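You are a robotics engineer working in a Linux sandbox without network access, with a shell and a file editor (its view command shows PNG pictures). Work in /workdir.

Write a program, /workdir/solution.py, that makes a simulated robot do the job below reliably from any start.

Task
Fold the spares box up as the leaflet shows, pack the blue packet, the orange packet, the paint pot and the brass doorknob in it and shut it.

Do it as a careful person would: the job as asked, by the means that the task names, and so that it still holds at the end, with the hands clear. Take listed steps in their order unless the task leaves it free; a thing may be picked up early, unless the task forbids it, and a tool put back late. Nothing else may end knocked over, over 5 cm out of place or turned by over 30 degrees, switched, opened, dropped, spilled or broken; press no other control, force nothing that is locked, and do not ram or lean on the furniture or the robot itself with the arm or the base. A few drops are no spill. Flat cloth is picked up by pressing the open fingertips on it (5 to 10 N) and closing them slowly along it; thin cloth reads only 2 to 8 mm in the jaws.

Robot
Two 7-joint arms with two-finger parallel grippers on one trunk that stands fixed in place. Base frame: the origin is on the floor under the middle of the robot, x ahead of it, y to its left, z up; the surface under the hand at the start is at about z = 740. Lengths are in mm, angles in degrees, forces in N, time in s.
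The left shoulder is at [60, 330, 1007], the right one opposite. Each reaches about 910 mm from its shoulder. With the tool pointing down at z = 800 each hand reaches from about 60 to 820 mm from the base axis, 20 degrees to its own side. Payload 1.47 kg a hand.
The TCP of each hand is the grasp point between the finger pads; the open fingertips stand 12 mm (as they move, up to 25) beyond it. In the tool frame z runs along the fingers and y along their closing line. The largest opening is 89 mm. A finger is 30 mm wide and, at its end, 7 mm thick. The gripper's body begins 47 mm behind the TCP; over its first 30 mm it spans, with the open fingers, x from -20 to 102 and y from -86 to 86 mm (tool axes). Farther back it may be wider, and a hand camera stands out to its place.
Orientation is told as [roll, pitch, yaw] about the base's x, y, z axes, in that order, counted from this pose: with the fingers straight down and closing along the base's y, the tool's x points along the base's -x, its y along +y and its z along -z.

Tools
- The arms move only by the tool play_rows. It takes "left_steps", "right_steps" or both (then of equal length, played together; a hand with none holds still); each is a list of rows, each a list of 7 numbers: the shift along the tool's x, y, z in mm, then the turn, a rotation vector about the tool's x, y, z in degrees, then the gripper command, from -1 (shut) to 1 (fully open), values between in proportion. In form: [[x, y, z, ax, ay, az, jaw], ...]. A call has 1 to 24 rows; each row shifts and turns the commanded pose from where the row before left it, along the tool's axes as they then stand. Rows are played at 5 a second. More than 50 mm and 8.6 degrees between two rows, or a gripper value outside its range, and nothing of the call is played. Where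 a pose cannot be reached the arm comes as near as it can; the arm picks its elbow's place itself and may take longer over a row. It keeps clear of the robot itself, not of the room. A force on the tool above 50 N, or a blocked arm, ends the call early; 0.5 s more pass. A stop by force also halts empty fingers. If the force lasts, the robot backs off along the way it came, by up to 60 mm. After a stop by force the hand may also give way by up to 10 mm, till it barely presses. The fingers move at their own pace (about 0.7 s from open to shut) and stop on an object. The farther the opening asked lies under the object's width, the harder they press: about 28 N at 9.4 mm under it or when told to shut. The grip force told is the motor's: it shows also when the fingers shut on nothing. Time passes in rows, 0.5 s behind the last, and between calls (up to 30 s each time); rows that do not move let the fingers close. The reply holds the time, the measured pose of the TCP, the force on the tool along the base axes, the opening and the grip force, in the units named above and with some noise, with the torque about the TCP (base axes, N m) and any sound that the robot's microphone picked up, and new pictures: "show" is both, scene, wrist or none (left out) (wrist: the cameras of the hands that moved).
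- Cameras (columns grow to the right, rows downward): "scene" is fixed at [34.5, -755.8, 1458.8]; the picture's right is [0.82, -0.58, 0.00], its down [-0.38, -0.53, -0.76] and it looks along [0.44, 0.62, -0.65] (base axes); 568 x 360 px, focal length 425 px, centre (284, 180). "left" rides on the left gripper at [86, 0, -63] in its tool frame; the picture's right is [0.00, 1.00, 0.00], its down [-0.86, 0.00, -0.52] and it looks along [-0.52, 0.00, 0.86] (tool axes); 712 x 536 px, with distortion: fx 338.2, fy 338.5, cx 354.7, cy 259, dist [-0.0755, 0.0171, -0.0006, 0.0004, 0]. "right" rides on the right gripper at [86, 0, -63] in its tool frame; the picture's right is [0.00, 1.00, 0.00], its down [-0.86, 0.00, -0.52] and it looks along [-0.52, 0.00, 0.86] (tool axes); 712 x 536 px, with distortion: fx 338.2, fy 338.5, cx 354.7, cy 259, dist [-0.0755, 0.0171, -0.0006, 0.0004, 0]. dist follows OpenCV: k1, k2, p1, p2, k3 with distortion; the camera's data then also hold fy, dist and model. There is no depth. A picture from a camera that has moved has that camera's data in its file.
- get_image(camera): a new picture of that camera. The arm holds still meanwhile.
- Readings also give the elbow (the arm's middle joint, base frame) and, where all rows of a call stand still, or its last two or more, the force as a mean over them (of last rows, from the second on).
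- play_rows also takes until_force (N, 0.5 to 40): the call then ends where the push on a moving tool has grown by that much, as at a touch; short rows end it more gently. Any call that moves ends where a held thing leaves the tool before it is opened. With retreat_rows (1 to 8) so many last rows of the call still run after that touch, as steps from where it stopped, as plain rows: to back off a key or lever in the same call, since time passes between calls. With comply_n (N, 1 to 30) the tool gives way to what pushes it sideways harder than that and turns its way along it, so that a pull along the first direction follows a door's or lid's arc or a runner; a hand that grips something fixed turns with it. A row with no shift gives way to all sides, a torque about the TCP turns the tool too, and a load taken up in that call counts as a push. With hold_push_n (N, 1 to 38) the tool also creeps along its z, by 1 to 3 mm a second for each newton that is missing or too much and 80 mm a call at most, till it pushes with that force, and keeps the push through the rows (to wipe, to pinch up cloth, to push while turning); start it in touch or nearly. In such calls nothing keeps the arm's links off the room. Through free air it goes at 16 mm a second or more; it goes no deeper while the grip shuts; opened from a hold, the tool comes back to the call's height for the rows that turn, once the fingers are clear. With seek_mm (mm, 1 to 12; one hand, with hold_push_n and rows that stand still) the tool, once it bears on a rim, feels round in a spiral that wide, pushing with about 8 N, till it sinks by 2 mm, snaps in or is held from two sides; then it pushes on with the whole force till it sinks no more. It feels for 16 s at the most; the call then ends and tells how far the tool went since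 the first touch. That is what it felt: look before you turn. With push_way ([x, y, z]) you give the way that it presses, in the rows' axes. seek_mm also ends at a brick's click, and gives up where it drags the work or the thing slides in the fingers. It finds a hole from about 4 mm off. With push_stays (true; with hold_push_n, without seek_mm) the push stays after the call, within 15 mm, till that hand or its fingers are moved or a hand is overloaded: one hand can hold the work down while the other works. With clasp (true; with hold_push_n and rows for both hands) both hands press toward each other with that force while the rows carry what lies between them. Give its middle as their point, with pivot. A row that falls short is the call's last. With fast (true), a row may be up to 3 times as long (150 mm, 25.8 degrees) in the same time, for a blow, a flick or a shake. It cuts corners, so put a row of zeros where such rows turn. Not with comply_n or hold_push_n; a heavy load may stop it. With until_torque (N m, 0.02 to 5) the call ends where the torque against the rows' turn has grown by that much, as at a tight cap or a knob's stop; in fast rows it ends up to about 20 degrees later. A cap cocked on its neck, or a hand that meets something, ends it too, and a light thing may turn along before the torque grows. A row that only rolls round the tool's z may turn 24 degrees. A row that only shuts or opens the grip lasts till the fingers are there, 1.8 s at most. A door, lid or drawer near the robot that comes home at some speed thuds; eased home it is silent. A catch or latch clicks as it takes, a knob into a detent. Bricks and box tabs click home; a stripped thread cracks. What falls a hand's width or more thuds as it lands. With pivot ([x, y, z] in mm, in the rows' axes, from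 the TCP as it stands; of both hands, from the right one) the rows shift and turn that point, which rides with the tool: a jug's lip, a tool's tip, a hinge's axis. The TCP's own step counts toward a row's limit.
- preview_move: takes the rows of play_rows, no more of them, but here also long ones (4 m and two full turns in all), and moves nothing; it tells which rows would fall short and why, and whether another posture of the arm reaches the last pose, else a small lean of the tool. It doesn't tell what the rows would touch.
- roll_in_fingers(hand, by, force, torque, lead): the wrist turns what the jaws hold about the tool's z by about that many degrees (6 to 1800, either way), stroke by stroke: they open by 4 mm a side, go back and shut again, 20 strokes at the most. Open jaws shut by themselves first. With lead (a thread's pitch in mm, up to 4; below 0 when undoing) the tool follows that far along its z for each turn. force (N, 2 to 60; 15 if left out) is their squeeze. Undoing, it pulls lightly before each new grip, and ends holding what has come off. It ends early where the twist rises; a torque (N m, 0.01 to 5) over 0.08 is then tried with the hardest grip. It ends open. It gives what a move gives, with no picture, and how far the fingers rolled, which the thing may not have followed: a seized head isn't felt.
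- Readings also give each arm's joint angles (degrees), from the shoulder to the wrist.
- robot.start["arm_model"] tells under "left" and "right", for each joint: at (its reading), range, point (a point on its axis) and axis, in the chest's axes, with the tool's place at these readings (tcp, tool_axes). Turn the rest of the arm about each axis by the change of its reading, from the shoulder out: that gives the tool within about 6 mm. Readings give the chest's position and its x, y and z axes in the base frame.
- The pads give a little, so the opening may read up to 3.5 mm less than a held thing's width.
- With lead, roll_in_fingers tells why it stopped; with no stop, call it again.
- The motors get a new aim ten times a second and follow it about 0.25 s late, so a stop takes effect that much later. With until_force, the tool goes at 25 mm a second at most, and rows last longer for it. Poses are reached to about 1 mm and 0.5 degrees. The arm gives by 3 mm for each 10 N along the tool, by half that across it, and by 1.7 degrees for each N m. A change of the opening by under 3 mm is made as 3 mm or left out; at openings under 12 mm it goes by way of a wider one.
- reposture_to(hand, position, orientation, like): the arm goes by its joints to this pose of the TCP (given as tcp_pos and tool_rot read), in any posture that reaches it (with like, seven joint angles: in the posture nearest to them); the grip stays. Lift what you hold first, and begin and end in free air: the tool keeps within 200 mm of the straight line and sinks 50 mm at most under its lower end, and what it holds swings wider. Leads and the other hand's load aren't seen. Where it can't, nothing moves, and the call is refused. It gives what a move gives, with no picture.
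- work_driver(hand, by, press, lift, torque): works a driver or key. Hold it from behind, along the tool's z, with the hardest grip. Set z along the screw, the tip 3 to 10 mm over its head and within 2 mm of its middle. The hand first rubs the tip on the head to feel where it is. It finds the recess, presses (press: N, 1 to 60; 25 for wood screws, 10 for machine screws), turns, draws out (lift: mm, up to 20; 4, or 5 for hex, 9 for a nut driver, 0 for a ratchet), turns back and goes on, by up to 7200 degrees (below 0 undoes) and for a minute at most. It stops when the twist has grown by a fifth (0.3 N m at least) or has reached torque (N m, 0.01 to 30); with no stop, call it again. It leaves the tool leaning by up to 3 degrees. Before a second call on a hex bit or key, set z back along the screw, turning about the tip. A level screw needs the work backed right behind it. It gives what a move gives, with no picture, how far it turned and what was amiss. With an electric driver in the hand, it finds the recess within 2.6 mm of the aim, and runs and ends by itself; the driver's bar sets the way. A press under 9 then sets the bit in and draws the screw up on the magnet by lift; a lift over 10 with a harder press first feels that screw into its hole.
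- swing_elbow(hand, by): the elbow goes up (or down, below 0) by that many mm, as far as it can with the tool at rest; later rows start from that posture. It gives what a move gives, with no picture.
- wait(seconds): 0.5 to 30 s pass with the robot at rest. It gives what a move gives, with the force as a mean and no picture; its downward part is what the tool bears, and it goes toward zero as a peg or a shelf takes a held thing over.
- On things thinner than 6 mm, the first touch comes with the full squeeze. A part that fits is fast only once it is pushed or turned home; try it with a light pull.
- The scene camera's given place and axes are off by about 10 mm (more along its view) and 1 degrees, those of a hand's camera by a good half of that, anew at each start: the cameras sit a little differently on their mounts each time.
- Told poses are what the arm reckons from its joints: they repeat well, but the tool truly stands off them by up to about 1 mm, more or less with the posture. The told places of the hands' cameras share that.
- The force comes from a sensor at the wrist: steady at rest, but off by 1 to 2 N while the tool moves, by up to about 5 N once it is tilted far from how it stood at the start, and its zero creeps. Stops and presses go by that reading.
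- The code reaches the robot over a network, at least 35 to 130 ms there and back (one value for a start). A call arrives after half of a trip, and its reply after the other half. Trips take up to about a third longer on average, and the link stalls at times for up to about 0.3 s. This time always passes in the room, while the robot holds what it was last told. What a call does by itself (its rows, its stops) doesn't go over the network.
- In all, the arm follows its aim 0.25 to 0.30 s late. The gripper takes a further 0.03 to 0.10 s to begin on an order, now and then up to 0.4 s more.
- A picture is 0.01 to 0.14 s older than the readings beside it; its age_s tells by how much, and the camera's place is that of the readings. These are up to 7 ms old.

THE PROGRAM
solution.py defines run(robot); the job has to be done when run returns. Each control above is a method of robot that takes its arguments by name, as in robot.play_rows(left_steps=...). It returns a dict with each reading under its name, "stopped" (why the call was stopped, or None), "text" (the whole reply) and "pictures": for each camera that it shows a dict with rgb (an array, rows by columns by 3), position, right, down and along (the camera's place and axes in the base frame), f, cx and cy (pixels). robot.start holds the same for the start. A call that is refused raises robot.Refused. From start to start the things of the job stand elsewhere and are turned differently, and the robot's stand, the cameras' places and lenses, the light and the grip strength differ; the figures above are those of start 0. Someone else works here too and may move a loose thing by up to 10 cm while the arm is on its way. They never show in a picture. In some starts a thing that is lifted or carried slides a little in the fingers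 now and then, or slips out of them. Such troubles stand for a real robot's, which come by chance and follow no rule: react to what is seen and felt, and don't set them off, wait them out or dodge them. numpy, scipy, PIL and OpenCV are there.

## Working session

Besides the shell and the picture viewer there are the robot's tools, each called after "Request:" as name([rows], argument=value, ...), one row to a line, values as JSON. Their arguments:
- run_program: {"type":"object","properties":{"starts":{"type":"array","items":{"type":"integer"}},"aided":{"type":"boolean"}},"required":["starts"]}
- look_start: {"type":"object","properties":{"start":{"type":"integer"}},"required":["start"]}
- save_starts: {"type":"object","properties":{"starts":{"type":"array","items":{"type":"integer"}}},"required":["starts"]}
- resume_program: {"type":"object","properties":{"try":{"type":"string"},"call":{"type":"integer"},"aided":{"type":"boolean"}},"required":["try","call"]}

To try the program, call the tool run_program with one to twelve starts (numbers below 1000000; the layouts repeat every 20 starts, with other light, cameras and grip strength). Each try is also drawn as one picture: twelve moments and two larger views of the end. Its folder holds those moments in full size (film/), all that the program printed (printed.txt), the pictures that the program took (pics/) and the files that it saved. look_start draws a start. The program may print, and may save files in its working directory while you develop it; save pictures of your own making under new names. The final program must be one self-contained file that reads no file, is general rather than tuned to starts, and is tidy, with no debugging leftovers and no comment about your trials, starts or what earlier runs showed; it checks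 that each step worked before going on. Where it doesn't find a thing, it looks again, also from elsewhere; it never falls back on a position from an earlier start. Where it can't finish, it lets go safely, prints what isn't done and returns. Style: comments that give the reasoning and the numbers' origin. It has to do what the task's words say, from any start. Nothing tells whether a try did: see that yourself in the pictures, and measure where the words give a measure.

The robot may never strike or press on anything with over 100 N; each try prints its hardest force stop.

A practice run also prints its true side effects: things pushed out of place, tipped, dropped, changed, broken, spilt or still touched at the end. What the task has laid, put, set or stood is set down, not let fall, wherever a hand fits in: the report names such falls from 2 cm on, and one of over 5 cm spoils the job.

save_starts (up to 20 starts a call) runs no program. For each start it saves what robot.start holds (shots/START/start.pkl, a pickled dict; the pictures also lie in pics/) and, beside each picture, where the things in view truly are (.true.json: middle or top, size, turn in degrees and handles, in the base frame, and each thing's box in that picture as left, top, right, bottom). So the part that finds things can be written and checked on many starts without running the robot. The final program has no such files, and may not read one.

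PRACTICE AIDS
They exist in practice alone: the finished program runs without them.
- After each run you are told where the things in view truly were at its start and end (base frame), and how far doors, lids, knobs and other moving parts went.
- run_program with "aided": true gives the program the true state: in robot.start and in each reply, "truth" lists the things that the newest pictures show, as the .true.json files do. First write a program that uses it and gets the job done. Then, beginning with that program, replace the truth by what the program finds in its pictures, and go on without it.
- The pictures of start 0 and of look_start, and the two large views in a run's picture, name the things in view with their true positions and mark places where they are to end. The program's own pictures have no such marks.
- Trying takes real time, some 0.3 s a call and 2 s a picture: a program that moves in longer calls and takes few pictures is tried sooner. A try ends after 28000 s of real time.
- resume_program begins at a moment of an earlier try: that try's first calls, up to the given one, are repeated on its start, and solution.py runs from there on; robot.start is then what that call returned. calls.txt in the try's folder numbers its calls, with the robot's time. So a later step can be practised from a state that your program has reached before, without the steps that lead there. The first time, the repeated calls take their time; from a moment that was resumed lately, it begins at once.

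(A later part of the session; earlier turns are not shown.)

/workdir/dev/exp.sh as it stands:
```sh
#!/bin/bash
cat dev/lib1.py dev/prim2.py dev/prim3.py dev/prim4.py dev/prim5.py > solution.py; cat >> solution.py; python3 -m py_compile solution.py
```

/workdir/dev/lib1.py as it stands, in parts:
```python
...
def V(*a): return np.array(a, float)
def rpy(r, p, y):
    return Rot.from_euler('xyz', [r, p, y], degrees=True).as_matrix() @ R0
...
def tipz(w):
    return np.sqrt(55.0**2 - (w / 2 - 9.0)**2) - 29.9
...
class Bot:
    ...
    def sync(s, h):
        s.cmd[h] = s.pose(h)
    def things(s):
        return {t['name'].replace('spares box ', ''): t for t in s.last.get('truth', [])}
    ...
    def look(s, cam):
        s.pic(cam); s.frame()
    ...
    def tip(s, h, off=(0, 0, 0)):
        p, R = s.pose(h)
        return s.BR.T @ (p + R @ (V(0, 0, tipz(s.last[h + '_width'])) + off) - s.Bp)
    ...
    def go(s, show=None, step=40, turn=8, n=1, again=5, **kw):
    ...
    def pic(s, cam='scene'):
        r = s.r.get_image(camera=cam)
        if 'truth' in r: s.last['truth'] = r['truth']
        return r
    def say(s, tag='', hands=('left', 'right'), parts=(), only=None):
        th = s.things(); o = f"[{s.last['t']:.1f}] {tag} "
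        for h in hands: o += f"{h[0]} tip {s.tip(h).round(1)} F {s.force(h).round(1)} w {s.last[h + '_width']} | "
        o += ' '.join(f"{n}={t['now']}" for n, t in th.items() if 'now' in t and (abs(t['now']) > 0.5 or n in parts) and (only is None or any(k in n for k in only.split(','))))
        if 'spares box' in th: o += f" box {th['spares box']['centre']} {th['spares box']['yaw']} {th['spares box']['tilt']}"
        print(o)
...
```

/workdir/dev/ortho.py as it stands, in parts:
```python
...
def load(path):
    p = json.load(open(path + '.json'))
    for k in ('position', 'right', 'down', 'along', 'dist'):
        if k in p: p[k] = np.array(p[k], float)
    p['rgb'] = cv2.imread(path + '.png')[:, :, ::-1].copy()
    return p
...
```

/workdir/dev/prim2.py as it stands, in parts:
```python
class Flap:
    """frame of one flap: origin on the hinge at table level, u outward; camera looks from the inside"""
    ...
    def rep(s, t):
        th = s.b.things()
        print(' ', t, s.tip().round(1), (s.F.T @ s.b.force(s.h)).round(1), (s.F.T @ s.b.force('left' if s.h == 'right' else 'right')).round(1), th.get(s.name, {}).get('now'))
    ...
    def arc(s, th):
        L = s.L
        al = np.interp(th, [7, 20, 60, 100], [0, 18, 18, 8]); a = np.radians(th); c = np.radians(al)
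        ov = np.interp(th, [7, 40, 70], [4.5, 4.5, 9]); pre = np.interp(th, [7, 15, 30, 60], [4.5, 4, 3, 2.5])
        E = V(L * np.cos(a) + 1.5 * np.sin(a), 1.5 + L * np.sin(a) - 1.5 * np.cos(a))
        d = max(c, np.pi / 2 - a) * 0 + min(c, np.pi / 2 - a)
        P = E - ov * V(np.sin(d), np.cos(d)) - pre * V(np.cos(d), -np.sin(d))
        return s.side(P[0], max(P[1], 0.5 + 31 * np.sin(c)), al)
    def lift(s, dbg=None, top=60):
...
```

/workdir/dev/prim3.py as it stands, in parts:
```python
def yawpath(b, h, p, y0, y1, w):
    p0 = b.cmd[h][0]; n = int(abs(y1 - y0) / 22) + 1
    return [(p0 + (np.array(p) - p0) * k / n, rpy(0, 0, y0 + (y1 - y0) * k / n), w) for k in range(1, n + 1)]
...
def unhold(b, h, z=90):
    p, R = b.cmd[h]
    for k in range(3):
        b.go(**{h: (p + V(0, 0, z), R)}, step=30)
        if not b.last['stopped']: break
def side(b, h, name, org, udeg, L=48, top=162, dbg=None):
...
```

```bash
cd /workdir; cat dev/prim2.py dev/prim3.py dev/prim4.py dev/prim5.py
```

```text
class Flap:
    """frame of one flap: origin on the hinge at table level, u outward; camera looks from the inside"""
    W = 50; N = 7.5
    def __init__(s, b, h, name, org, udeg, L, camin=True):
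        s.b, s.h, s.name, s.L = b, h, name, L
        s.F = rot(Z, udeg); s.org = V(*org, 0); s.dz = 0; s.du = 0
        s.Rh = rpy(0, 0, 0 if camin else 180); s.k = 1 if camin else -1
    def pose(s, p, R, w, off=(0, 0, 0)):
        return s.b.at(s.org + s.F @ (V(*p) + V(s.du, 0, s.dz)), s.F @ R @ s.Rh, w, off)
    def side(s, u, z, al=0, psi=0, rho=0, w=None):
        w = s.W if w is None else w
        R = rot(Z, psi) @ rot(X, rho) @ rot(Y, al)
        c = np.array([R @ V(0, k * (w / 2 + 4), 0) for k in (-1, 1)])
        return s.pose((u - c[:, 0].min(), 0, z - c[:, 2].min()), R, w, (15 * s.k, 0, 0))
    def tip(s):
        return s.F.T @ (s.b.tip(s.h, (15 * s.k, 0, 0)) - s.org)
    def rep(s, t):
        th = s.b.things()
        print(' ', t, s.tip().round(1), (s.F.T @ s.b.force(s.h)).round(1), (s.F.T @ s.b.force('left' if s.h == 'right' else 'right')).round(1), th.get(s.name, {}).get('now'))
    def go(s, t, **kw): return s.b.go(**{s.h: t}, **kw)
    def arc(s, th):
        L = s.L
        al = np.interp(th, [7, 20, 60, 100], [0, 18, 18, 8]); a = np.radians(th); c = np.radians(al)
        ov = np.interp(th, [7, 40, 70], [4.5, 4.5, 9]); pre = np.interp(th, [7, 15, 30, 60], [4.5, 4, 3, 2.5])
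        E = V(L * np.cos(a) + 1.5 * np.sin(a), 1.5 + L * np.sin(a) - 1.5 * np.cos(a))
        d = max(c, np.pi / 2 - a) * 0 + min(c, np.pi / 2 - a)
        P = E - ov * V(np.sin(d), np.cos(d)) - pre * V(np.cos(d), -np.sin(d))
        return s.side(P[0], max(P[1], 0.5 + 31 * np.sin(c)), al)
    def lift(s, dbg=None, top=60):
        L = s.L
        s.go(s.side(L + 7, 5, 0, 3))
        s.go(s.side(L + 7, -1.5, 0, 3), step=1, until_force=2.5); s.b.sync(s.h)
        zt = s.tip()[2]
        s.go(s.side(L + 5, zt, 0, 3)); s.go(s.side(L - 7, zt, 0, 3), step=1, until_force=4); s.b.sync(s.h)
        e = s.tip()[0] - 29 * np.sin(np.radians(3)) + 0.3
        s.dz = zt; s.du = e - L; print('  du %.1f dz %.1f' % (s.du, s.dz))
        u = L - 3.5
        s.go(s.side(u, 0, 0, 3), step=2)
        fu = (s.F.T @ s.b.force(s.h))[0]
        if fu < s.N - 1:
            u -= min(3.5, (s.N - fu) / 1.5); s.go(s.side(u, 0, 0, 3), step=2)
        s.rep(f'pre {L - u:.1f}')
        s.go(s.side(u, 0.5, 0, 3, 5.5), turn=2, show=dbg)
        s.go([s.side(u, 0.5, 0, 0, 5.5), s.side(u, 0.5, 0, -3, 5.5)], turn=1.5, show=dbg)
        s.go([s.side(u, 0.5, 0, -3, 0), s.side(u, 0.5, 0, 0, 0)], turn=3, show=dbg); s.rep('level')
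        path = []
        for th in np.arange(12, top + 1, 6):
            path.append(s.arc(th))
            if dbg and th % 12 == 0: s.go(path, show=dbg); path = []; s.rep(th)
        if path: s.go(path)
def yawpath(b, h, p, y0, y1, w):
    p0 = b.cmd[h][0]; n = int(abs(y1 - y0) / 22) + 1
    return [(p0 + (np.array(p) - p0) * k / n, rpy(0, 0, y0 + (y1 - y0) * k / n), w) for k in range(1, n + 1)]
def holder(b, h, x, y, lean=30, f=25, w=40):
    R = rot(X, -lean) @ rpy(0, 0, 270) if h == 'left' else rot(X, lean) @ rpy(0, 0, 90)
    z = 3 + 15 * np.sin(np.radians(lean))
    b.go(**{h: b.at((x, y, 80), R, w)}, step=48)
    b.go(**{h: b.at((x, y, z + 4), R, w)}); b.bias = b.force(h); b.hf = f
    brace(b, h, None)
def brace(b, h, want, tol=1.0):
    R = b.cmd[h][1]; way = [float(v) for v in R.T @ V(0, 0, -1)]; j = jaw_of(b.w[h])
    d = V(0, 0, 0)
    if want is not None:
        d[:2] = (np.array(want) + (b.force(h) - b.bias)[:2]) / 1.8
    n = 6 if want is None else 3
    b.last = b.r.play_rows(**{h + '_steps': [[*map(float, R.T @ b.BR @ d / n), 0, 0, 0, j]] * n}, hold_push_n=b.hf, push_way=way, push_stays=True)
    b.sync(h)
    0 and print('  brace', want, d.round(1), 'bias', b.bias.round(1), 'net', (b.force(h) - b.bias).round(1), b.tip(h).round(1), b.last['stopped'])
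def unhold(b, h, z=90):
    p, R = b.cmd[h]
    for k in range(3):
        b.go(**{h: (p + V(0, 0, z), R)}, step=30)
        if not b.last['stopped']: break
def side(b, h, name, org, udeg, L=48, top=162, dbg=None):
    f = Flap(b, h, name, org, udeg, L)
    f.go(f.side(L + 7, 70, 0, 3), step=48)
    f.lift(dbg)
    f.go([f.arc(x) for x in np.linspace(68, top, 11)])
    f.go(f.arc(top), n=21, show='wrist'); f.rep('top'); b.say('', (), only='ear')
    for k in range(3):
        f.go([f.arc(x) for x in np.linspace(top - 15 if k == 0 else 120, 80, 4)] + [f.side(25, 40, 5), f.side(25, 75, 0)], show='wrist')
        if not b.last['stopped']: break
    f.rep('rest'); b.say('', (), only='ear')
def ear(b, h, sx, sy, name, top=140, hold=0, dbg=None):
    R = rpy(0, 0, 270 if sy > 0 else 90)
    def P(o, s, z, w): return b.at((sx * (86.5 + o + w / 2), sy * (88.2 + s + 15), z), R, w)
    def C(psi, r, w):
        a = np.radians(psi)
        return P(-r * np.sin(a) + 1.5 * np.cos(a) + np.interp(psi, [70, 100], [9, 0]), r * np.cos(a) + 1.5 * np.sin(a), 17, w)
    b.go(**{h: P(45, 28, 75, 52)}, step=48)
    b.go(**{h: [P(45, 28, 17, 52)] + [C(a, 36, 52) for a in range(15, 121, 15)]}, step=20)
    a = np.radians(top); w = 42 * np.sin(a) - 1.5 * np.cos(a) + 1.5
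    b.go(**{h: C(top, 42, w)}, n=4)
    b.go(**{h: C(top, 42, w)}, n=int(hold * 5) + 1, show=dbg)
    if dbg: b.say('ear top', (h,), only=name)
    b.go(**{h: [C(120, 36, 52)] * 2 + [C(90, 36, 52), P(-36, 24, 17, 52), P(-36, 24, 85, 52)]}, show='wrist')
    b.say(name, (h,), only=name)
def e(t): return V(np.cos(np.radians(t)), np.sin(np.radians(t)))
class Front:
    def __init__(s, b, h='right'):
        s.b, s.h = b, h; s.F = rot(Z, -90); s.org = V(0, -91.6, 0); s.Rh = rpy(0, 0, 270)
    def pose(s, uz, al, w, off=(0, 0, 0)):
        return s.b.at(s.org + s.F @ V(uz[0], 0, uz[1]), s.F @ rot(Y, al) @ s.Rh, w, off)
    def pinch(s, th, phi, w, g=18, share=0.5):
        P = V(0, 1.5) + 48.1 * e(th) + 6.8 * e(th + phi * share) + g * e(th + phi)
        return s.pose(P, 90 - th - phi, w)
    def outer(s, uz, al, w):
        """outer fingertip's pad edge at uz"""
        return s.pose(V(*uz) - w / 2 * e(-al), al, w)
    def go(s, t, **kw): return s.b.go(**{s.h: t}, **kw)
    def rep(s, tag):
        th = s.b.things(); f = s.F.T @ s.b.force(s.h); t = s.F.T @ (s.b.tip(s.h) - s.org)
        print(f"[{s.b.last['t']:.0f}] {tag} tip {t[0]:.1f} {t[2]:.1f} F {f[0]:.1f} {f[2]:.1f} w {s.b.last[s.h + '_width']}", *[th.get(n, {}).get('now') for n in ('front wall', 'wall top', 'inner wall', 'left front ear', 'right front ear', 'left side', 'right side')], th.get('spares box', {}).get('centre'))
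    def face(s, th, phi, r=32, a=5):
        H2 = V(0, 1.5) + 48.1 * e(th) + 6.8 * e(th + a)
        return H2 + r * e(th + phi) + 1.5 * e(th + phi - 90)
    def inner(s, uz, al, w):
        return s.pose(V(*uz) + w / 2 * e(-al), al, w)
    def both(s, th, phi, ro, a=5):
        I = s.face(th, phi, 32, a); O = V(0, 1.5) + ro * e(th) + 1.5 * e(th - 90); d = O - I
        return s.inner(I, -np.degrees(np.arctan2(d[1], d[0])), np.linalg.norm(d))
def tray(b):
    b.go(left=(V(480, 250, 950), rpy(0, 0, 0), 50), right=yawpath(b, 'right', (380, b.Bp[1] - 220, 950), 0, 90, 40), turn=8)
    holder(b, 'right', 0, -40); brace(b, 'right', (4, 0))
    side(b, 'left', 'right side', (86.5, 20), 0); b.frame()
    b.go(left=yawpath(b, 'left', b.at((0, 140, 90), R0)[0], 0, 90, 50), turn=8)
    b.go(left=yawpath(b, 'left', b.at((-140, 60, 90), R0)[0], 90, 180, 50), turn=8)
    brace(b, 'right', (-4, 0)); b.look('left')
    side(b, 'left', 'left side', (-86.5, 20), 180); b.frame()
    b.go(left=yawpath(b, 'left', b.at((-140, 130, 90), R0)[0], 180, 270, 50), turn=8)
    ear(b, 'left', -1, 1, 'left back ear', 150, 1, dbg='wrist')
    ear(b, 'left', 1, 1, 'right back ear', 150, 1, dbg='wrist')
    unhold(b, 'right')
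    b.go(right=b.at((0, -150, 90), rpy(0, 0, 90), 52))
    holder(b, 'left', 0, 55); b.look('left')
    ear(b, 'right', -1, -1, 'left front ear', dbg='wrist')
    ear(b, 'right', 1, -1, 'right front ear', dbg='wrist')
    b.go(right=b.at((0, -215, 90), rpy(0, 0, 90), 30))
    b.go(right=[b.at((0, -215, 90), rpy(0, 0, a), 30) for a in (180, 270)]); b.look('right')
    f = Flap(b, 'right', 'front wall', (0, -91.6), -90, 100.4); f.W = 30; f.N = 5
    f.go(f.side(107, 70, 0, 3), step=48)
    f.lift(None, 84)
    f.go([f.arc(x) for x in np.linspace(84, 40, 4)] + [f.side(110, 60, 0), f.side(110, 120, 0)], show='wrist'); b.say('rest', (), only='wall')
    f = Front(b)
    b.go(right=b.at((0, -220, 120), rpy(0, 0, 270), 40)); b.go(right=b.at((0, -220, 120), rpy(0, 0, 180), 40))
    f.go([f.pinch(36, 3, 30, 75), f.pinch(36, 3, 30)])
    f.go(f.pinch(36, 3, 0), n=3)
    f.go([f.pinch(th, phi, 0, share=0.12) for th, phi in ((24, 30), (12, 60), (8, 90), (8, 118))], turn=6)
    f.go(f.pinch(8, 118, 0, share=0.12), n=14, show='wrist'); f.rep('bent')
    f.go([f.pinch(15, 90, 0, share=0.1), f.pinch(32, 58, 0, share=0.03)], turn=8)
    f.go(f.pinch(32, 58, 44, share=0.03), n=3); f.go(f.pinch(32, 58, 44, 70), show='wrist'); f.rep('free')
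def roll(b):
    f = Front(b)
    f.go([f.inner((75, 115), 20, 44), f.inner((70, 80), 40, 44), f.inner((58, 66), 45, 44)])
    f.go(f.inner(f.face(50, 65), 50, 44), step=8)
    for th, phi, ro, a in ((66, 76, 42, 4), (78, 64, 42, 3), (86, 58, 42, 3), (86, 78, 40, 5), (86, 98, 36, 8), (86, 120, 31, 12), (87, 140, 28, 15), (88, 155, 25, 25), (89, 168, 22, 45)):
        f.go(f.both(th, phi, ro, a), n=3, show='wrist', until_force=20); f.rep((th, phi))
        if b.last['stopped'] and 'force' in b.last['stopped']: return
    f.go(f.pose((-3.4, 20), 0, 0), n=4, show='wrist'); f.rep('squeeze')
    f.go(f.pose((-3.4, 10), 0, 0), n=5, show='wrist', until_force=25); f.rep('down')
    f.go(f.pose((-3.4, 14), 0, 40), n=3); f.go(f.pose((-3.4, 90), 0, 40), show='wrist'); f.rep('free')
def nudge(b, h, sx, y, yaw):
    R = rpy(0, 0, yaw)
    def P(o, z): return b.at((sx * (88 + o - 26), y, z), R, 52)
    b.go(**{h: [P(18, 85), P(18, 36)]}, step=45)
    b.go(**{h: P(-2, 36)}, n=4, show='wrist'); b.say('nudge', (h,), only='side')
    b.go(**{h: [P(14, 36), P(14, 85)]}, show='wrist'); b.say('', (), only='side,ear')
def sure(b, **kw):
    for k in range(3):
        b.go(**kw)
        if 'held thing' not in (b.last['stopped'] or ''): break
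        kw = {k: (v[-1:] if isinstance(v, list) else v) for k, v in kw.items()}
def ear(b, h, sx, sy, name, top=157, hold=2):
    R = rpy(0, 0, 270 if sy > 0 else 90)
    def P(o, s, z, w): return b.at((sx * (86.5 + o + w / 2), sy * (88.2 + s + 15), z), R, w)
    def C(psi, r, w):
        a = np.radians(psi)
        return P(-r * np.sin(a) + 1.5 * np.cos(a) + np.interp(psi, [70, 100], [9, 0]), r * np.cos(a) + 1.5 * np.sin(a), 17, w)
    b.go(**{h: P(66, 22, 75, 52)}, step=48)
    b.go(**{h: [P(66, 22, 17, 52), P(30, 26, 17, 52)] + [C(a, 36, 52) for a in range(0, 121, 20)]}, step=24)
    a = np.radians(top); w = 42 * np.sin(a) - 1.5 * np.cos(a) + 1.5
    b.go(**{h: [C(top, 42, w)] * 2}, n=3)
    b.go(**{h: C(top, 42, w)}, n=int(hold * 5) + 1)
    sure(b, **{h: [C(120, 36, 52)] * 2})
    b.go(**{h: [C(90, 36, 52), P(-36, 24, 17, 52), P(-36, 24, 85, 52)]}, show='wrist')
    b.say(name, (), only=name + ',side')
def tray1(b):
    b.go(left=(V(480, 250, 950), rpy(0, 0, 0), 50), right=yawpath(b, 'right', (380, b.Bp[1] - 220, 950), 0, 90, 40), turn=8)
    holder(b, 'right', 0, -40); brace(b, 'right', (4, 0))
    side(b, 'left', 'right side', (86.5, 20), 0); b.frame()
    b.go(left=yawpath(b, 'left', b.at((0, 140, 90), R0)[0], 0, 90, 50), turn=8)
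    b.go(left=yawpath(b, 'left', b.at((-140, 60, 90), R0)[0], 90, 180, 50), turn=8)
    brace(b, 'right', (-4, 0)); b.look('left')
    side(b, 'left', 'left side', (-86.5, 20), 180); b.frame()
    b.go(left=yawpath(b, 'left', b.at((-140, 130, 90), R0)[0], 180, 270, 50), turn=8)
    ear(b, 'left', -1, 1, 'left back ear')
    ear(b, 'left', 1, 1, 'right back ear')
    unhold(b, 'right')
    b.go(right=b.at((0, -150, 90), rpy(0, 0, 90), 52))
    holder(b, 'left', 0, 55); b.look('left')
    ear(b, 'right', -1, -1, 'left front ear')
    ear(b, 'right', 1, -1, 'right front ear')
def front(b):
    b.go(right=b.at((0, -215, 90), rpy(0, 0, 90), 30))
    b.go(right=[b.at((0, -215, 90), rpy(0, 0, a), 30) for a in (180, 270)]); b.look('right')
    f = Flap(b, 'right', 'front wall', (0, -91.6), -90, 100.4); f.W = 30; f.N = 5
    f.go(f.side(107, 70, 0, 3), step=48)
    f.lift(None, 84); f.du = 0
    g = Front(b); b.look('right'); g.rep('84')
    for phi in (10, 25, 45, 65, 85):
        P = V(0, 49.6) + 43 * e(90 + phi) + 1.5 * e(phi)
        f.go(f.side(P[0], P[1], 0), n=3, show='wrist'); g.rep(phi)
    for u, z in ((-58, 46), (-58, 35)):
        f.go(f.side(u, z, 0), n=3, show='wrist'); g.rep((u, z))
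    f.go(f.side(-58, 35, 0), n=10, show='wrist'); g.rep('hold')
    f.go([f.side(-55, 55, 0), f.side(-30, 95, 0), f.side(10, 120, 0)], step=20, show='wrist'); g.rep('free')
def roll(b):
    f = Front(b)
    b.go(right=b.at((0, -150, 125), rpy(0, 0, 270), 44)); b.go(right=b.at((0, -150, 125), rpy(0, 0, 180), 44))
    f.go([f.inner((50, 110), 0, 44), f.inner((45, 80), 0, 44), f.inner((0, 78), 0, 44), f.inner((-20, 70), 0, 44), f.inner((-31, 54), 0, 44)], step=15, show='wrist'); f.rep('over')
    f.go(f.inner((-34, 39), 0, 40), n=3, show='wrist'); f.rep('down')
    for phi in (125, 140, 155, 168, 180):
        I = V(-6.8, 49.6) + 29 * e(90 + phi) + 1.5 * e(phi)
        f.go(f.inner(I, 0, 2 - I[0]), n=3, show='wrist'); f.rep(phi)
    f.go(f.pose((-3.4, 20), 0, 0), n=4, show='wrist'); f.rep('squeeze')
    f.go(f.pose((-3.4, 10), 0, 0), n=5, show='wrist', until_force=25); f.rep('down')
    f.go(f.pose((-3.4, 14), 0, 40), n=3); f.go(f.pose((-3.4, 90), 0, 40), show='wrist'); f.rep('free')
def roll(b):
    f = Front(b)
    b.go(right=b.at((0, -150, 125), rpy(0, 0, 270), 44)); b.go(right=b.at((0, -150, 125), rpy(0, 0, 180), 44))
    f.go([f.inner((50, 110), 0, 44), f.inner((45, 80), 0, 44), f.inner((0, 78), 0, 44), f.inner((-20, 70), 0, 44), f.inner((-33, 54), 0, 44)], step=15)
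    f.go(f.inner((-36, 39), 0, 42), n=3, show='wrist'); f.rep('down')
    for u, z in ((-35, 28), (-31, 21), (-26, 17), (-21, 18), (-16, 20), (-11, 21), (-7, 21)):
        f.go(f.inner((u, z), 0, 2 - u), n=2, show='wrist'); f.rep((u, z))
    f.go(f.pose((-3.4, 21), 0, 0), n=4, show='wrist'); f.rep('squeeze')
    f.go(f.pose((-3.4, 12), 0, 0), n=5, show='wrist', until_force=25); f.rep('down')
    f.go(f.pose((-3.4, 14), 0, 40), n=3); f.go(f.pose((-3.4, 90), 0, 40), show='wrist'); f.rep('free')
def roll(b):
    f = Front(b)
    b.go(right=b.at((0, -150, 125), rpy(0, 0, 270), 44)); b.go(right=b.at((0, -150, 125), rpy(0, 0, 180), 44))
    f.go([f.inner((50, 110), 0, 44), f.inner((45, 80), 0, 44), f.inner((0, 78), 0, 44), f.inner((-20, 70), 0, 44), f.inner((-33, 54), 0, 44)], step=15)
    f.go([f.inner((u, z), 0, 3 - u) for u, z in ((-38, 39), (-38, 28), (-35, 19), (-30, 13), (-27, 10))], n=2, show='wrist'); f.rep('down')
    for u, z in ((-23, 14), (-19, 18), (-15, 21), (-11, 24), (-7, 26)):
        f.go(f.inner((u, z), 0, 2 - u), n=3, show='wrist'); f.rep((u, z))
    f.go(f.pose((-3.4, 27), 0, 0), n=4, show='wrist'); f.rep('squeeze')
    f.go(f.pose((-3.4, 14), 0, 0), n=5, show='wrist', until_force=30); f.rep('down')
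    f.go(f.pose((-3.4, 22), 0, 40), n=3); f.go(f.pose((-3.4, 90), 0, 40), show='wrist'); f.rep('free')
def holder2(b, h, x, y, lean, yaw, f=25, w=40):
    R = rot(X, lean) @ rpy(0, 0, yaw)
    z = 3 + 15 * np.sin(np.radians(abs(lean)))
    b.go(**{h: b.at((x, y, 90), R, w)}, step=48)
    b.go(**{h: b.at((x, y, z + 4), R, w)}); b.bias = b.force(h); b.hf = f
    brace(b, h, None)
def flap(b, h, name, org, udeg, L, top=170, camin=True, W=40):
    f = Flap(b, h, name, org, udeg, L, camin); f.W = W; f.N = 6
    f.go(f.side(L + 7, 70, 0, 3), step=48)
    f.lift(None)
    f.go([f.arc(x) for x in np.linspace(68, top, 11)])
    f.go(f.arc(top), n=21, show='wrist'); f.rep('top')
    f.go([f.arc(x) for x in np.linspace(top - 15, 80, 4)] + [f.side(25, 40, 5), f.side(25, 75, 0)], show='wrist')
    f.rep('rest')
```

```bash
cd /workdir; ls runs; sed -n '/^def run/,$p' runs/028_start4/solution.py; echo ------; awk '/^def flap/{f=1} f' runs/031_start4/solution.py | tail -n +10; echo -----; awk '/^def flap/{f=1} f' runs/032_start4/solution.py | tail -n +10; python3 - <<'E'
import json
t=json.load(open('/workdir/shots/4/pics/000_scene.true.json')) if __import__('os').path.exists('/workdir/shots/4/pics/000_scene.true.json') else None
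print(json.dumps(t)[:3500])
E
ls shots/4 shots/4/pics
```

```text
002_start0
003_start4
004_start4
005_start4
006_start4
007_start4
008_start4
009_start4
010_start4
011_start4
012_start4
013_start4
014_start4
015_start4
016_start4
017_start4
018_start4
019_start4
020_start18
020_start24
020_start4
021_start4
022_start4
023_start4
024_start4
025_start4
026_start4
027_start12
027_start13
028_start4
029_start4
030_start4
031_start4
032_start4
033_start4
def run(robot):
    np.set_printoptions(suppress=True)
    b = Bot(robot); b.last['truth'] = robot.start['truth']; b.frame(); b.hf = 25
    b.w['left'] = 52; b.w['right'] = 40
    unhold(b, 'right', 120)
    b.go(left=b.at((0, 330, 130), rpy(0, 0, 270), 40), right=b.at((0, -20, 130), rpy(0, 0, 90), 40))
    b.go(left=[b.at((0, 330, 130), rpy(0, 0, a), 40) for a in (180, 90)], right=[b.at((0, -20, 130), rpy(0, 0, a), 40) for a in (180, 270)])
    b.go(left=b.at((140, 255, 130), rpy(0, 0, 90), 40)); b.go(left=b.at((140, 255, 130), rpy(0, 0, 15), 40))
    holder2(b, 'right', 0, 185, 42, 270)
    flap(b, 'left', 'right lid wing', (82.2, 255), 0, 40.8); b.frame()
    b.go(left=yawpath(b, 'left', b.at((0, 370, 110), R0)[0], 0, 90, 40))
    b.go(left=yawpath(b, 'left', b.at((-140, 280, 90), R0)[0], 90, 180, 40))
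    brace(b, 'right', (-4, 0))
    flap(b, 'left', 'left lid wing', (-82.2, 255), 180, 40.8); b.frame()
    b.go(left=yawpath(b, 'left', b.at((0, 370, 90), R0)[0], 180, 270, 40))
    brace(b, 'right', (0, 4))
    flap(b, 'left', 'lid flap', (0, 312), 90, 41.5, camin=False); b.frame()
    b.pic('scene')
------
    np.set_printoptions(suppress=True)
    b = Bot(robot); b.last['truth'] = robot.start['truth']; b.frame(); b.hf = 25
    b.w['left'] = 40; b.w['right'] = 40
    unhold(b, 'right', 120)
    b.go(right=b.at((0, -88, 130), rpy(0, 0, 270), 60), left=b.at((0, 330, 90), rpy(0, 0, 270), 40)); b.go(right=[b.at((0, -88, 130), rpy(0, 0, a), 60) for a in (180, 90)], left=[b.at((0, 330, 90), rpy(0, 0, a), 40) for a in (180, 90)])
    b.go(right=b.at((0, -95, 58), rot(X, 10) @ rpy(0, 0, 90), 60)); b.bias = b.force('right'); b.hf = 22; brace(b, 'right', None)
    L = 223
    f = Flap(b, 'left', 'back wall', (0, 91.6), 90, L, True); f.W = 40; f.N = 5
    f.go(f.side(L + 7, 70, 0, 3), step=48)
    f.lift(None, 0)
    def rep(t):
        b.pic('scene'); th = b.things()
        print(t, f.tip().round(1), (f.F.T @ b.force('left')).round(1), *[th.get(n, {}).get('now') for n in ('back wall', 'lid', 'lid flap', 'left lid wing', 'right lid wing', 'left back ear', 'left side', 'right side')], th['spares box']['centre'])
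    def under(th, al, ov, pre):
        E = V(0, 1.5) + L * e(th) + 1.5 * e(th - 90); P = E - ov * e(max(90 - al, th)) - pre * e(-al)
        return f.side(*P, al)
    f.go([under(3, 10, 4.5, 4), under(5, 24, 5, 3), under(8, 42, 8, 1), under(15, 50, 18, 0)]); rep(15)
    f.go([under(th, al, 25, 0) for th, al in ((30, 50), (45, 48), (60, 40), (75, 28))]); rep(75); f.du = 0
    def push(phi, r, al):
        c = min(0, 30 * e(-al) @ e(phi))
        return f.side(*(V(0, 49.6) + r * e(90 + phi) + (1.5 - c) * e(phi)), al)
    for phi, r in ((0, 140), (20, 130), (40, 125), (55, 125), (65, 128), (72, 131), (78, 134), (84, 137), (89, 140)):
        f.go(push(phi, r, 25), step=20, show='wrist', **({'until_force': 12} if phi > 30 else {})); rep(phi)
        if phi == 55: unhold(b, 'right', 10); b.go(right=b.at((0, -240, 100), rpy(0, 0, 90), 60))
    f.go(push(93, 140, 25), n=3, until_force=15, show='wrist'); rep('press')
    f.go(f.side(-140, 130, 25), n=3, show='wrist'); rep('free')
-----
    np.set_printoptions(suppress=True)
    b = Bot(robot); b.Bp = V(399, -22, 740); b.BR = rot(Z, -6)
    b.w['left'] = 40; b.w['right'] = 60
    f = Flap(b, 'left', 'back wall', (0, 91.6), 90, 223, True); f.W = 40
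    def rep(t):
        b.pic('scene'); th = b.things()
        print(t, f.tip().round(1), (f.F.T @ b.force('left')).round(1), *[th.get(n, {}).get('now') for n in ('back wall', 'lid', 'lid flap', 'left lid wing', 'right lid wing', 'left side', 'right side')])
    def push(phi, r, al):
        c = min(0, 30 * e(-al) @ e(phi))
        return f.side(*(V(0, 49.6) + r * e(90 + phi) + (1.5 - c) * e(phi)), al)
    for phi, r in ((80, 152), (84, 154), (88, 156), (90, 156), (93, 156)):
        f.go(push(phi, r, 25), step=20, show='wrist', until_force=12); rep(phi)
    f.go(f.side(-150, 100, 25), n=3, show='wrist'); rep('free')
    robot.wait(seconds=20); rep('later')
    b.pic('right')
{"time_s": 0.0, "things": [{"name": "spares box", "centre": [361.0, 74.0, 741.0], "size": [173.0, 183.0, 3.0], "yaw": 3.0, "tilt": 0, "foot_top_z": [740.0, 743.0], "box": [295, 131, 417, 220]}, {"name": "blue packet", "centre": [402.0, -390.0, 751.0], "size": [58.0, 40.0, 22.0], "yaw": 38.0, "tilt": 0, "foot_top_z": [740.0, 762.0], "box": [444, 59, 462, 75]}, {"name": "spares box inside", "top": [361.0, 76.0, 743.0], "size": [146.0, 146.0], "yaw": 3.0}, {"name": "orange packet", "centre": [581.0, -309.0, 752.0], "size": [70.0, 42.0, 24.0], "yaw": 142.0, "tilt": 0, "foot_top_z": [740.0, 764.0], "box": [369, 41, 393, 64]}, {"name": "paint pot", "centre": [476.0, -292.0, 758.0], "size": [37.0, 37.0, 36.0], "yaw": -107.0, "tilt": 0, "foot_top_z": [740.0, 776.0], "box": [403, 59, 420, 79]}, {"name": "brass doorknob", "centre": [450.0, -218.0, 755.0], "size": [34.0, 34.0, 30.0], "yaw": 112.0, "tilt": 0, "foot_top_z": [740.0, 770.0], "box": [396, 79, 411, 95]}, {"name": "spares box right front ear", "centre": [477.0, -38.0, 741.0], "handles": [[474.0, -61.0, 741.0]], "moves": "turns", "axis": [-1.0, -0.04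, 0.0], "pivot": [476.0, -9.0, 741.0], "now": -0.0, "shut_open": [90.0, 0.0], "box": [331, 112, 362, 131]}, {"name": "spares box right side", "centre": [472.0, 79.0, 741.0], "moves": "turns", "axis": [0.04, -1.0, 0.0], "pivot": [448.0, 78.0, 741.0], "now": 0.0, "shut_open": [90.0, 0.0], "box": [278, 122, 347, 175]}, {"name": "spares box front wall", "centre": [366.0, -42.0, 741.0], "moves": "turns", "axis": [-1.0, -0.04, 0.0], "pivot": [365.0, -17.0, 741.0], "now": -0.0, "shut_open": [90.0, 0.0], "box": [349, 120, 430, 168]}, {"name": "spares box wall top", "centre": [368.0, -69.0, 741.0], "moves": "turns", "axis": [-1.0, -0.04, 0.0], "pivot": [367.0, -65.0, 741.0], "now": -0.0, "shut_open": [90.0, 0.0], "box": [362, 120, 429, 155]}, {"name": "spares box inner wall", "centre": [369.0, -96.0, 741.0], "handles": [[369.0, -111.0, 741.0]], "moves": "turns", "axis": [-1.0, -0.04, 0.0], "pivot": [368.0, -72.0, 741.0], "now": 0.0, "shut_open": [90.0, 0.0], "box": [364, 110, 439, 154]}, {"name": "spares box right back ear", "centre": [466.0, 194.0, 741.0], "handles": [[461.0, 214.0, 741.0]], "moves": "turns", "axis": [1.0, 0.04, 0.0], "pivot": [468.0, 167.0, 741.0], "now": 0.0, "shut_open": [90.0, 0.0], "box": [264, 164, 294, 189]}, {"name": "spares box left front ear", "centre": [256.0, -48.0, 741.0], "handles": [[267.0, -70.0, 741.0]], "moves": "turns", "axis": [-1.0, -0.04, 0.0], "pivot": [254.0, -19.0, 741.0], "now": -0.0, "shut_open": [90.0, 0.0], "box": [418, 154, 437, 177]}, {"name": "spares box back wall", "centre": [356.0, 190.0, 741.0], "moves": "turns", "axis": [1.0, 0.04, 0.0], "pivot": [357.0, 166.0, 741.0], "now": -0.0, "shut_open": [90.0, 0.0], "box": [278, 175, 366, 236]}, {"name": "spares box left side", "centre": [251.0, 69.0, 741.0], "moves": "turns", "axis":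 [-0.04, 1.0, 0.0], "pivot": [275.0, 70.0, 741.0], "now": 0.0, "shut_open": [90.0, 0.0], "box": [367, 168, 434, 233]}, {"name": "spares box left back ear", "centre": [246.0, 184.0, 741.0], "handles": [[254.0, 205.0, 741.0]], "moves": "turns", "axis": [1.0, 0.04, 0.0], "pivot": [246.0, 157.0, 741.0], "now": 0.0, "shut_open": [90.0, 0.0], "box": [351, 220, 388, 248]}]}
shots/4:
pics
start.pkl

shots/4/pics:
000_left.json
000_left.png
000_left.true.json
000_right.json
000_right.png
000_right.true.json
000_scene.json
000_scene.png
000_scene.true.json
```

View /workdir/start0/pics/000_scene.png

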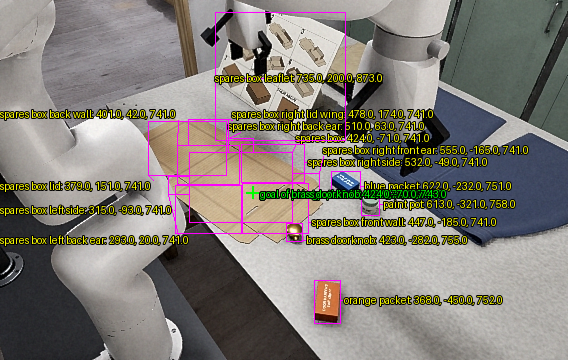

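```bash
cd /workdir; cat >> dev/prim5.py <<'EOF'
def flap2(b, h, name, org, udeg, L, top=108, camin=False, W=40, hold=21):
    f = Flap(b, h, name, org, udeg, L, camin); f.W = W; f.N = 6
    f.go(f.side(L + 7, 70, 0, 3), step=48)
    f.lift(None)
    f.go([f.arc(x) for x in np.linspace(68, top, 6)])
    f.go(f.arc(top), n=hold, show='wrist'); f.rep('top')
    f.go([f.arc(x) for x in np.linspace(top - 10, 45, 4)] + [f.side(45, 40, 5), f.side(45, 75, 0)], show='wrist')
    f.rep('rest')
def pack(b, name, place, pyaw=180):
    b.pic('right'); b.pic('scene') if name not in b.things() else 0
    t = b.T[name]; c = V(*t['centre']); L, W, H = t['size']
    cur = b.yawr
    if L == W: yaw = 180
    else: yaw = t['yaw'] + 180 * round((180 - t['yaw']) / 180)
    def at(p, yaw, w): return (V(*p) + V(0, 0, tipz(w)), rpy(0, 0, yaw), w)
    b.go(right=yawpath(b, 'right', (c[0], c[1], 880), cur, yaw, W + 30))
    f0 = V(*b.last['right_wrist_force'])
    b.go(right=at((c[0], c[1], 746), yaw, W + 30)[:2] + (W + 30,))
    b.go(right=at((c[0], c[1], 745), yaw, W - 4), n=5)
    print(name, 'w', b.last['right_width'], b.last['right_grip_force'], end=' ')
    b.go(right=(V(c[0], c[1], 880), rpy(0, 0, yaw)), n=3); b.go(right=b.cmd['right'], n=4)
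    print('weight', (V(*b.last['right_wrist_force']) - f0).round(2), b.last['right_width'])
    P = b.Bp + b.BR @ V(*place, 0); y2 = pyaw + b.yaw
    b.go(right=yawpath(b, 'right', (P[0], P[1], 870), yaw, y2, W - 4))
    b.go(right=at((P[0], P[1], 755), y2, W - 4))
    b.go(right=at((P[0], P[1], 744), y2, W - 4), step=2, until_force=4); b.sync('right'); print('  set', b.tip('right').round(1))
    b.go(right=b.cmd['right'] + (W + 12,), n=3)
    b.go(right=(V(P[0], P[1], 880), rpy(0, 0, y2))); b.yawr = y2
EOF
dev/exp.sh <<'EOF'
def run(robot):
    np.set_printoptions(suppress=True)
    b = Bot(robot); b.hf = 25; b.look('left') ; b.bias = V(0,0,0)
    b.w['left'] = 40; b.w['right'] = 40
    b.T = {'blue packet': dict(centre=(402,-390,751), size=(58,40,22), yaw=38), 'orange packet': dict(centre=(581,-309,752), size=(70,42,24), yaw=142), 'paint pot': dict(centre=(476,-292,758), size=(37,37,36)), 'brass doorknob': dict(centre=(450,-218,755), size=(34,34,30))}
    print(b.Bp, b.yaw)
    flap2(b, 'left', 'lid flap', (0, 312), 90, 41.5)
    unhold(b, 'right', 120)
    b.go(right=b.at((0, -88, 130), rpy(0, 0, 270), 60), left=b.at((0, 380, 110), rpy(0, 0, 270), 40)); b.yawr = 270 + b.yaw
    b.look('right')
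    pack(b, 'orange packet', (33, 35), 90)
    pack(b, 'blue packet', (-33, 35), 90)
    pack(b, 'paint pot', (33, -35), 90)
    pack(b, 'brass doorknob', (-33, -35), 90)
    b.pic('right'); b.say('end', ())
EOF
```

```text
(no output)
```

Request:
resume_program(try="028_start4", call=174, aided=true)

```text
start 4: the program ran to its end; ended at 440 s after 66 calls; force stops 0; side effects: none; picture: runs/034_start4/film.png
truly, at the start (base frame, mm): spares box middle [361.0, 74.0, 741.0], turned 3.0 degrees; blue packet middle [402.0, -390.0, 751.0], turned 38.0 degrees; spares box inside top [361.0, 76.0, 743.0], turned 3.0 degrees; orange packet middle [581.0, -309.0, 752.0], turned 142.0 degrees; paint pot middle [476.0, -292.0, 758.0], turned -107.0 degrees; brass doorknob middle [450.0, -218.0, 755.0], turned 112.0 degrees; spares box right front ear middle [477.0, -38.0, 741.0], turned to -0.0 degrees (shut 90.0, open 0.0); spares box right side middle [472.0, 79.0, 741.0], turned to 0.0 degrees (shut 90.0, open 0.0); spares box front wall middle [366.0, -42.0, 741.0], turned to -0.0 degrees (shut 90.0, open 0.0); spares box wall top middle [368.0, -69.0, 741.0], turned to -0.0 degrees (shut 90.0, open 0.0); spares box inner wall middle [369.0, -96.0, 741.0], turned to 0.0 degrees (shut 90.0, open 0.0); spares box right back ear middle [466.0, 194.0, 741.0], turned to 0.0 degrees (shut 90.0, open 0.0); spares box left front ear middle [256.0, -48.0, 741.0], turned to -0.0 degrees (shut 90.0, open 0.0); spares box back wall middle [356.0, 190.0, 741.0], turned to -0.0 degrees (shut 90.0, open 0.0); spares box left side middle [251.0, 69.0, 741.0], turned to 0.0 degrees (shut 90.0, open 0.0); spares box left back ear middle [246.0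, 184.0, 741.0], turned to 0.0 degrees (shut 90.0, open 0.0)
truly, at the end (base frame, mm): spares box middle [399.0, -10.0, 741.0], turned -5.0 degrees; blue packet middle [369.0, 30.0, 754.0], turned -95.0 degrees; spares box inside top [399.0, -8.0, 743.0], turned -5.0 degrees; orange packet middle [435.0, 23.0, 755.0], turned 85.0 degrees; paint pot middle [430.0, -47.0, 761.0], turned 159.0 degrees; brass doorknob middle [363.0, -41.0, 758.0], turned 17.0 degrees; spares box wall top middle [391.0, -98.0, 790.0], turned to 88.2 degrees (shut 90.0, open 0.0); spares box inner wall middle [391.0, -94.0, 766.0], turned to 91.0 degrees (shut 90.0, open 0.0); spares box lid flap middle [428.0, 311.0, 759.0], turned to 60.5 degrees (shut 90.0, open 0.0); spares box left side middle [313.0, -2.0, 766.0], turned to 90.0 degrees (shut 90.0, open 0.0); spares box front wall middle [391.0, -101.0, 766.0], turned to 89.4 degrees (shut 90.0, open 0.0); spares box right side middle [485.0, -17.0, 766.0], turned to 89.1 degrees (shut 90.0, open 0.0); spares box left back ear middle [347.0, 84.0, 765.0], turned to 89.9 degrees (shut 90.0, open 0.0); spares box right back ear middle [466.0, 73.0, 766.0], turned to 89.1 degrees (shut 90.0, open 0.0); spares box right lid wing middle [498.0, 212.0, 760.0], turned to 98.5 degrees (shut 90.0, open 0.0); spares box lid middle [419.0, 216.0, 741.0], turned to -0.0 degrees (shut 90.0, open 0.0)
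truly, parts that move: spares box right front ear turns from 90 (shut) to 0 (open) degrees: -0 at the start, -0 to 89.6 on the way, 89.6 at the end; spares box right side turns from 90 (shut) to 0 (open) degrees: 0 at the start, 0 to 89.2 on the way, 89.1 at the end; spares box front wall turns from 90 (shut) to 0 (open) degrees: -0 at the start, -0 to 89.4 on the way, 89.4 at the end; spares box wall top turns from 90 (shut) to 0 (open) degrees: -0 at the start, -0 to 88.2 on the way, 88.2 at the end; spares box inner wall turns from 90 (shut) to 0 (open) degrees: 0 at the start, 0 to 91 on the way, 91 at the end; spares box right back ear turns from 90 (shut) to 0 (open) degrees: 0 at the start, 0 to 89.1 on the way, 89.1 at the end; spares box left front ear turns from 90 (shut) to 0 (open) degrees: -0 at the start, -0 to 89.6 on the way, 89.6 at the end; spares box back wall turns from 90 (shut) to 0 (open) degrees: -0 at the start, -0.1 to -0 on the way, 0 at the end
[402.  -6. 740.] -5.490926527184817
  du 3.3 dz 0.4
  pre 7.0 [41.7 -0.4  0.5] [ 5.1 -0.4  0.1] [ 1.4 -1.2 25.1] 0.1
  level [40.6 -0.2  0.2] [ 4.5  0.6 -1.2] [ 1.4 -1.5 24.8] 5.2
  top [-7.  -0.5 32.6] [ 2.  -0.4  1.1] [ 1.3 -1.4 24.9] 106.5
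  rest [48.7 -0.6 74.8] [-0.1 -0.4  0.2] [ 0.9 -1.3 25.3] 60.5
orange packet w 41.6 10.8 weight [ 0.3 -0.4  0. ] 41.6
  set [32.4 35.5  4.2]
blue packet w 39.6 10.5 weight [-0.6 -0.2 -1. ] 39.6
  set [-33.5  35.1   4.5]
paint pot w 36.4 18.7 weight [ 0.   0.3 -0.4] 36.4
  set [ 33.6 -35.2   5.5]
brass doorknob w 33.5 18.5 weight [-0.1  0.6 -1.4] 33.5
  set [-33.2 -35.4   4.6]
[439.9] end wall top=88.2 inner wall=91.0 lid flap=60.5 left side=90.0 front wall=89.4 right side=89.1 left back ear=89.9 right back ear=89.1 right lid wing=98.5 box [399.0, -10.0, 741.0] -5.0 0
```

```bash
cd /workdir; for r in 029 030 031 032 033; do echo == $r; cat runs/${r}_start4/printed.txt | cut -c1-170; done; tail -3 runs/034_start4/calls.txt | cut -c1-200; ls runs/032_start4 runs/032_start4/pics | head -40
```

```text
== 029
  du 4.7 dz 0.6
  pre 6.2 [223.4  -0.1   0.5] [ 3.1 -0.5 -0.3] [-5.   5.1 21.5] 0.0
  level [222.1  -0.7   0.9] [ 3.3 -1.2  0.1] [-5.   4.6 21.1] 0.4
84 [ 25.4  -0.2 212.2] [ 0.7 -0.5  0.4] 50.9 40.6 100.6 100.6 None 89.9 90.0 89.3 [402.0, -6.0, 741.0]
10 [-27.2   0.1 205.2] [0.8 0.5 0.7] 53.6 55.0 100.6 100.6 98.5 89.9 90.0 None [402.0, -6.0, 741.0]
30 [-79.2  -0.6 189. ] [ 2.8 -0.1  5.1] 57.0 65.2 100.6 100.6 98.4 101.8 90.0 None [402.0, -6.0, 741.0]
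45 [-114.    -3.9  178.7] [ 6.1  3.1 23.7] 65.5 64.4 100.6 109.2 108.2 127.0 91.7 None [404.0, -15.0, 741.0]
60 [-139.8   -1.   130.3] [0.3 0.1 0.7] 66.3 84.8 100.6 126.1 119.0 None 91.6 None [403.0, 2.0, 741.0]
70 [-149.8    0.3  106.8] [-0.4 -0.5  0.8] 65.9 93.8 100.6 112.8 109.0 167.4 91.6 None [403.0, 2.0, 741.0]
76 [-154.5    0.1   90.9] [-0.3  0.3  1.2] 65.4 99.8 100.5 110.3 109.8 None 91.6 None [403.0, 2.0, 741.0]
82 [-158.3    0.3   74.8] [-0.7  0.   2.4] 65.9 104.9 100.5 111.8 110.7 None 89.2 89.1 [403.0, 3.0, 741.0]
88 [-161.1   -0.1   63.7] [ 0.2  2.7 10.7] 67.4 107.2 100.4 128.1 127.9 None 89.0 89.0 [403.0, 3.0, 741.0]
press [-160.8   -0.5   61.9] [0.2 1.  4.5] 68.2 107.0 100.4 133.0 132.7 None 89.0 89.0 [403.0, 4.0, 741.0]
free [-160.5    0.7  109.3] [ 0.1 -0.1 -0.5] 33.2 61.9 100.4 100.6 None 102.7 89.1 89.1 [403.0, 4.0, 741.0]
== 030
  du -0.8 dz 0.2
  pre 3.5 [223.3  -0.2   0.2] [7.2 3.2 3.7] [-4.5  4.7 21.5] -0.0
  level [221.7  -0.6   0.2] [6.8 0.3 2.2] [-4.7  5.  22.5] 0.2
15 [200.4   0.3  45.9] [ 0.4 -0.3 -1.9] 8.9 7.8 100.6 100.7 98.5 89.9 90.0 89.2 [402.0, -6.0, 741.0]
75 [ 51.7  -0.4 191.7] [ 0.6  0.6 -0.9] None 12.0 100.6 100.7 98.5 89.9 90.0 89.2 [402.0, -6.0, 741.0]
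0 [  1.2   0.  196.8] [ 0.6 -0.  -0.6] 82.0 10.9 100.6 100.6 98.5 None 90.0 89.2 [402.0, -6.0, 741.0]
15 [-38.   -0.  194.8] [ 0.4  0.1 -0.2] 63.9 6.0 100.6 100.6 98.4 89.6 90.0 89.2 [391.0, -126.0, 742.0]
30 [-75.5  -0.2 182.3] [ 0.5  0.1 -0.3] 69.6 7.1 100.6 100.6 98.4 89.6 90.0 89.2 [390.0, -139.0, 742.0]
45 [-108.7   -0.7  159.9] [ 0.4 -0.3 -0.2] 73.7 7.4 100.6 100.6 98.4 89.5 90.0 89.2 [388.0, -155.0, 742.0]
60 [-120.4   -1.5  151.4] [ 0.5  0.2 -0.4] 64.0 22.0 100.6 100.6 98.4 89.5 90.0 89.2 [388.0, -157.0, 743.0]
70 [-149.1   -1.1  107. ] [ 0.3 -0.5  2.8] 19.5 88.4 100.6 100.6 98.4 89.5 90.0 89.2 [379.0, -197.0, 768.0]
76 [-151.5   -1.8  105. ] [ 0.4 -1.1  2.4] 14.4 91.1 100.7 100.6 98.4 89.5 90.0 89.2 [379.0, -201.0, 764.0]
82 [-151.4   -1.9  104.7] [ 0.8 -0.5  2.4] 13.5 91.1 103.9 100.6 98.4 89.5 90.0 89.2 [379.0, -202.0, 763.0]
88 [-153.8   -1.9  105. ] [ 0.8 -0.   1.9] 13.3 91.4 105.9 100.6 98.4 89.5 90.0 89.2 [379.0, -202.0, 762.0]
press [-154.2   -2.2  105. ] [0.3 0.  1.7] 12.5 91.4 105.6 100.6 98.4 89.5 90.0 89.2 [380.0, -203.0, 761.0]
free [-161.7   -0.   110.1] [0.4 0.7 1.6] 16.4 85.8 104.0 100.6 98.4 89.5 90.0 89.2 [377.0, -210.0, 757.0]
== 031
  du 1.9 dz 0.1
  pre 5.3 [223.8  -0.2   0.1] [5.4 1.8 3.1] [-4.4  5.1 21.9] -0.0
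  level [222.5  -0.8   0.2] [ 5.  -0.2  0.2] [-4.8  5.2 22.1] 0.4
15 [203.9  -0.3  46.1] [ 0.7  0.5 -1.8] None 7.6 100.6 100.7 98.5 89.9 90.0 89.2 [402.0, -5.0, 741.0]
75 [ 54.   -1.1 191.5] [ 1.1  0.3 -0.9] 65.9 11.8 100.6 100.7 98.5 None 90.0 89.2 [402.0, -5.0, 742.0]
0 [  1.4  -1.9 187.8] [ 1.   0.5 -0.9] 82.4 10.7 100.6 100.6 98.5 None 90.0 89.2 [402.0, -5.0, 741.0]
20 [-43.7  -1.5 170.9] [ 1.  -0.2 -0.3] 90.5 20.1 100.6 100.6 98.5 None 90.0 89.2 [402.0, -5.0, 741.0]
40 [-79.1  -1.5 145. ] [ 0.8 -0.5  0.2] 90.5 40.1 100.6 100.6 98.4 None 90.0 89.2 [402.0, -5.0, 741.0]
55 [-101.1   -1.7  120.7] [ 0.9 -0.2 -0.4] 90.5 55.2 100.6 100.6 98.4 None 90.0 89.2 [402.0, -5.0, 741.0]
65 [-115.7   -0.9  103.5] [ 0.4 -0.4  0.1] 90.5 63.5 100.6 100.6 98.4 None 90.0 89.2 [400.0, -14.0, 741.0]
72 [-123.3   -0.7   93.6] [-0.3  0.3  0.3] 90.5 69.9 100.6 100.6 98.4 None 90.0 89.2 [399.0, -18.0, 741.0]
Traceback (most recent call last):
  File "solution.py", line 401, in run
    f.go(push(phi, r, 25), step=20, show='wrist', **({'until_force': 12} if phi > 30 else {})); rep(phi)
                                                                                                ~~~^^^^^
  File "solution.py", line 391, in rep
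    print(t, f.tip().round(1), (f.F.T @ b.force('left')).round(1), *[th.get(n, {}).get('now') for n in ('back wall', 'lid', 'lid flap', 'left lid wing', 'right lid wing',
                                                                                                                                                                          
KeyError: 'spares box'
== 032
80 [-148.    -0.7   85.1] [ 0.1  0.3 -0.1] 90.5 75.7 100.5 100.6 98.4 90.0 89.2
84 [-151.7    0.1   76.6] [0.5 0.3 0.1] 90.5 81.3 100.5 100.6 98.4 90.0 89.2
88 [-155.1    0.1   68.3] [-0.1  0.4  0. ] 90.5 86.7 100.4 100.6 98.4 90.0 89.2
90 [-155.7   -0.1   63.6] [-0.4  0.3  0.1] 90.4 89.8 100.4 100.6 98.4 90.0 89.2
93 [-156.4   -0.2   59.6] [1.5 1.2 6.1] 90.5 91.9 100.4 100.6 98.4 90.0 89.4
free [-150.    -0.3   99.7] [ 0.2  0.1 -0.6] 85.0 73.0 100.3 100.5 98.4 90.0 89.4
later [-150.    -0.3   99.7] [ 0.2  0.1 -0.6] 84.9 72.9 100.3 100.5 98.4 90.0 89.4
== 033
-4 [395.4 -63.1 814.7] [-2.5, 4.7, 12.5] 90.6 91.9 100.6 100.6 98.4 90.0 89.4
-8 [395.8 -63.8 814.4] [-3.1, 6.2, 20.0] 90.6 91.9 100.9 100.5 98.4 90.0 89.4
-11 [395.9 -64.  814.1] [-4.1, 8.6, 26.1] 90.7 91.8 101.4 100.5 98.4 90.0 89.4
['stopped', 'text', 't', 'left_tcp_pos', 'left_tool_rot', 'left_wrist_force', 'left_moment', 'left_width', 'left_grip_force', 'left_joint angles', 'left_elbow', 'right_tc
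free [394.9 -63.  845. ] [0.0, 0.1, -0.4] 85.9 78.8 100.4 100.5 98.4 90.0 89.4
[{'name': 'spares box lid', 'centre': [394.0, -49.0, 812.0], 'moves': 'turns', 'axis': [0.99, -0.1, 0.0], 'pivot': [402.0, 34.0, 789.0], 'now': 78.8, 'shut_open': [90.0, 
238 438.6 s play_rows
239 439.9 s play_rows
240 440.0 s get_image
runs/032_start4:
calls.txt
film
film.png
pics
printed.txt
solution.py

runs/032_start4/pics:
275_scene.json
275_scene.png
276_left.json
276_left.png
277_scene.json
277_scene.png
278_left.json
278_left.png
279_scene.json
279_scene.png
280_left.json
280_left.png
281_scene.json
281_scene.png
282_left.json
282_left.png
283_scene.json
283_scene.png
284_left.json
284_left.png
285_scene.json
285_scene.png
286_left.json
286_left.png
287_scene.json
287_scene.png
289_scene.json
289_scene.png
290_right.json
290_right.png
```

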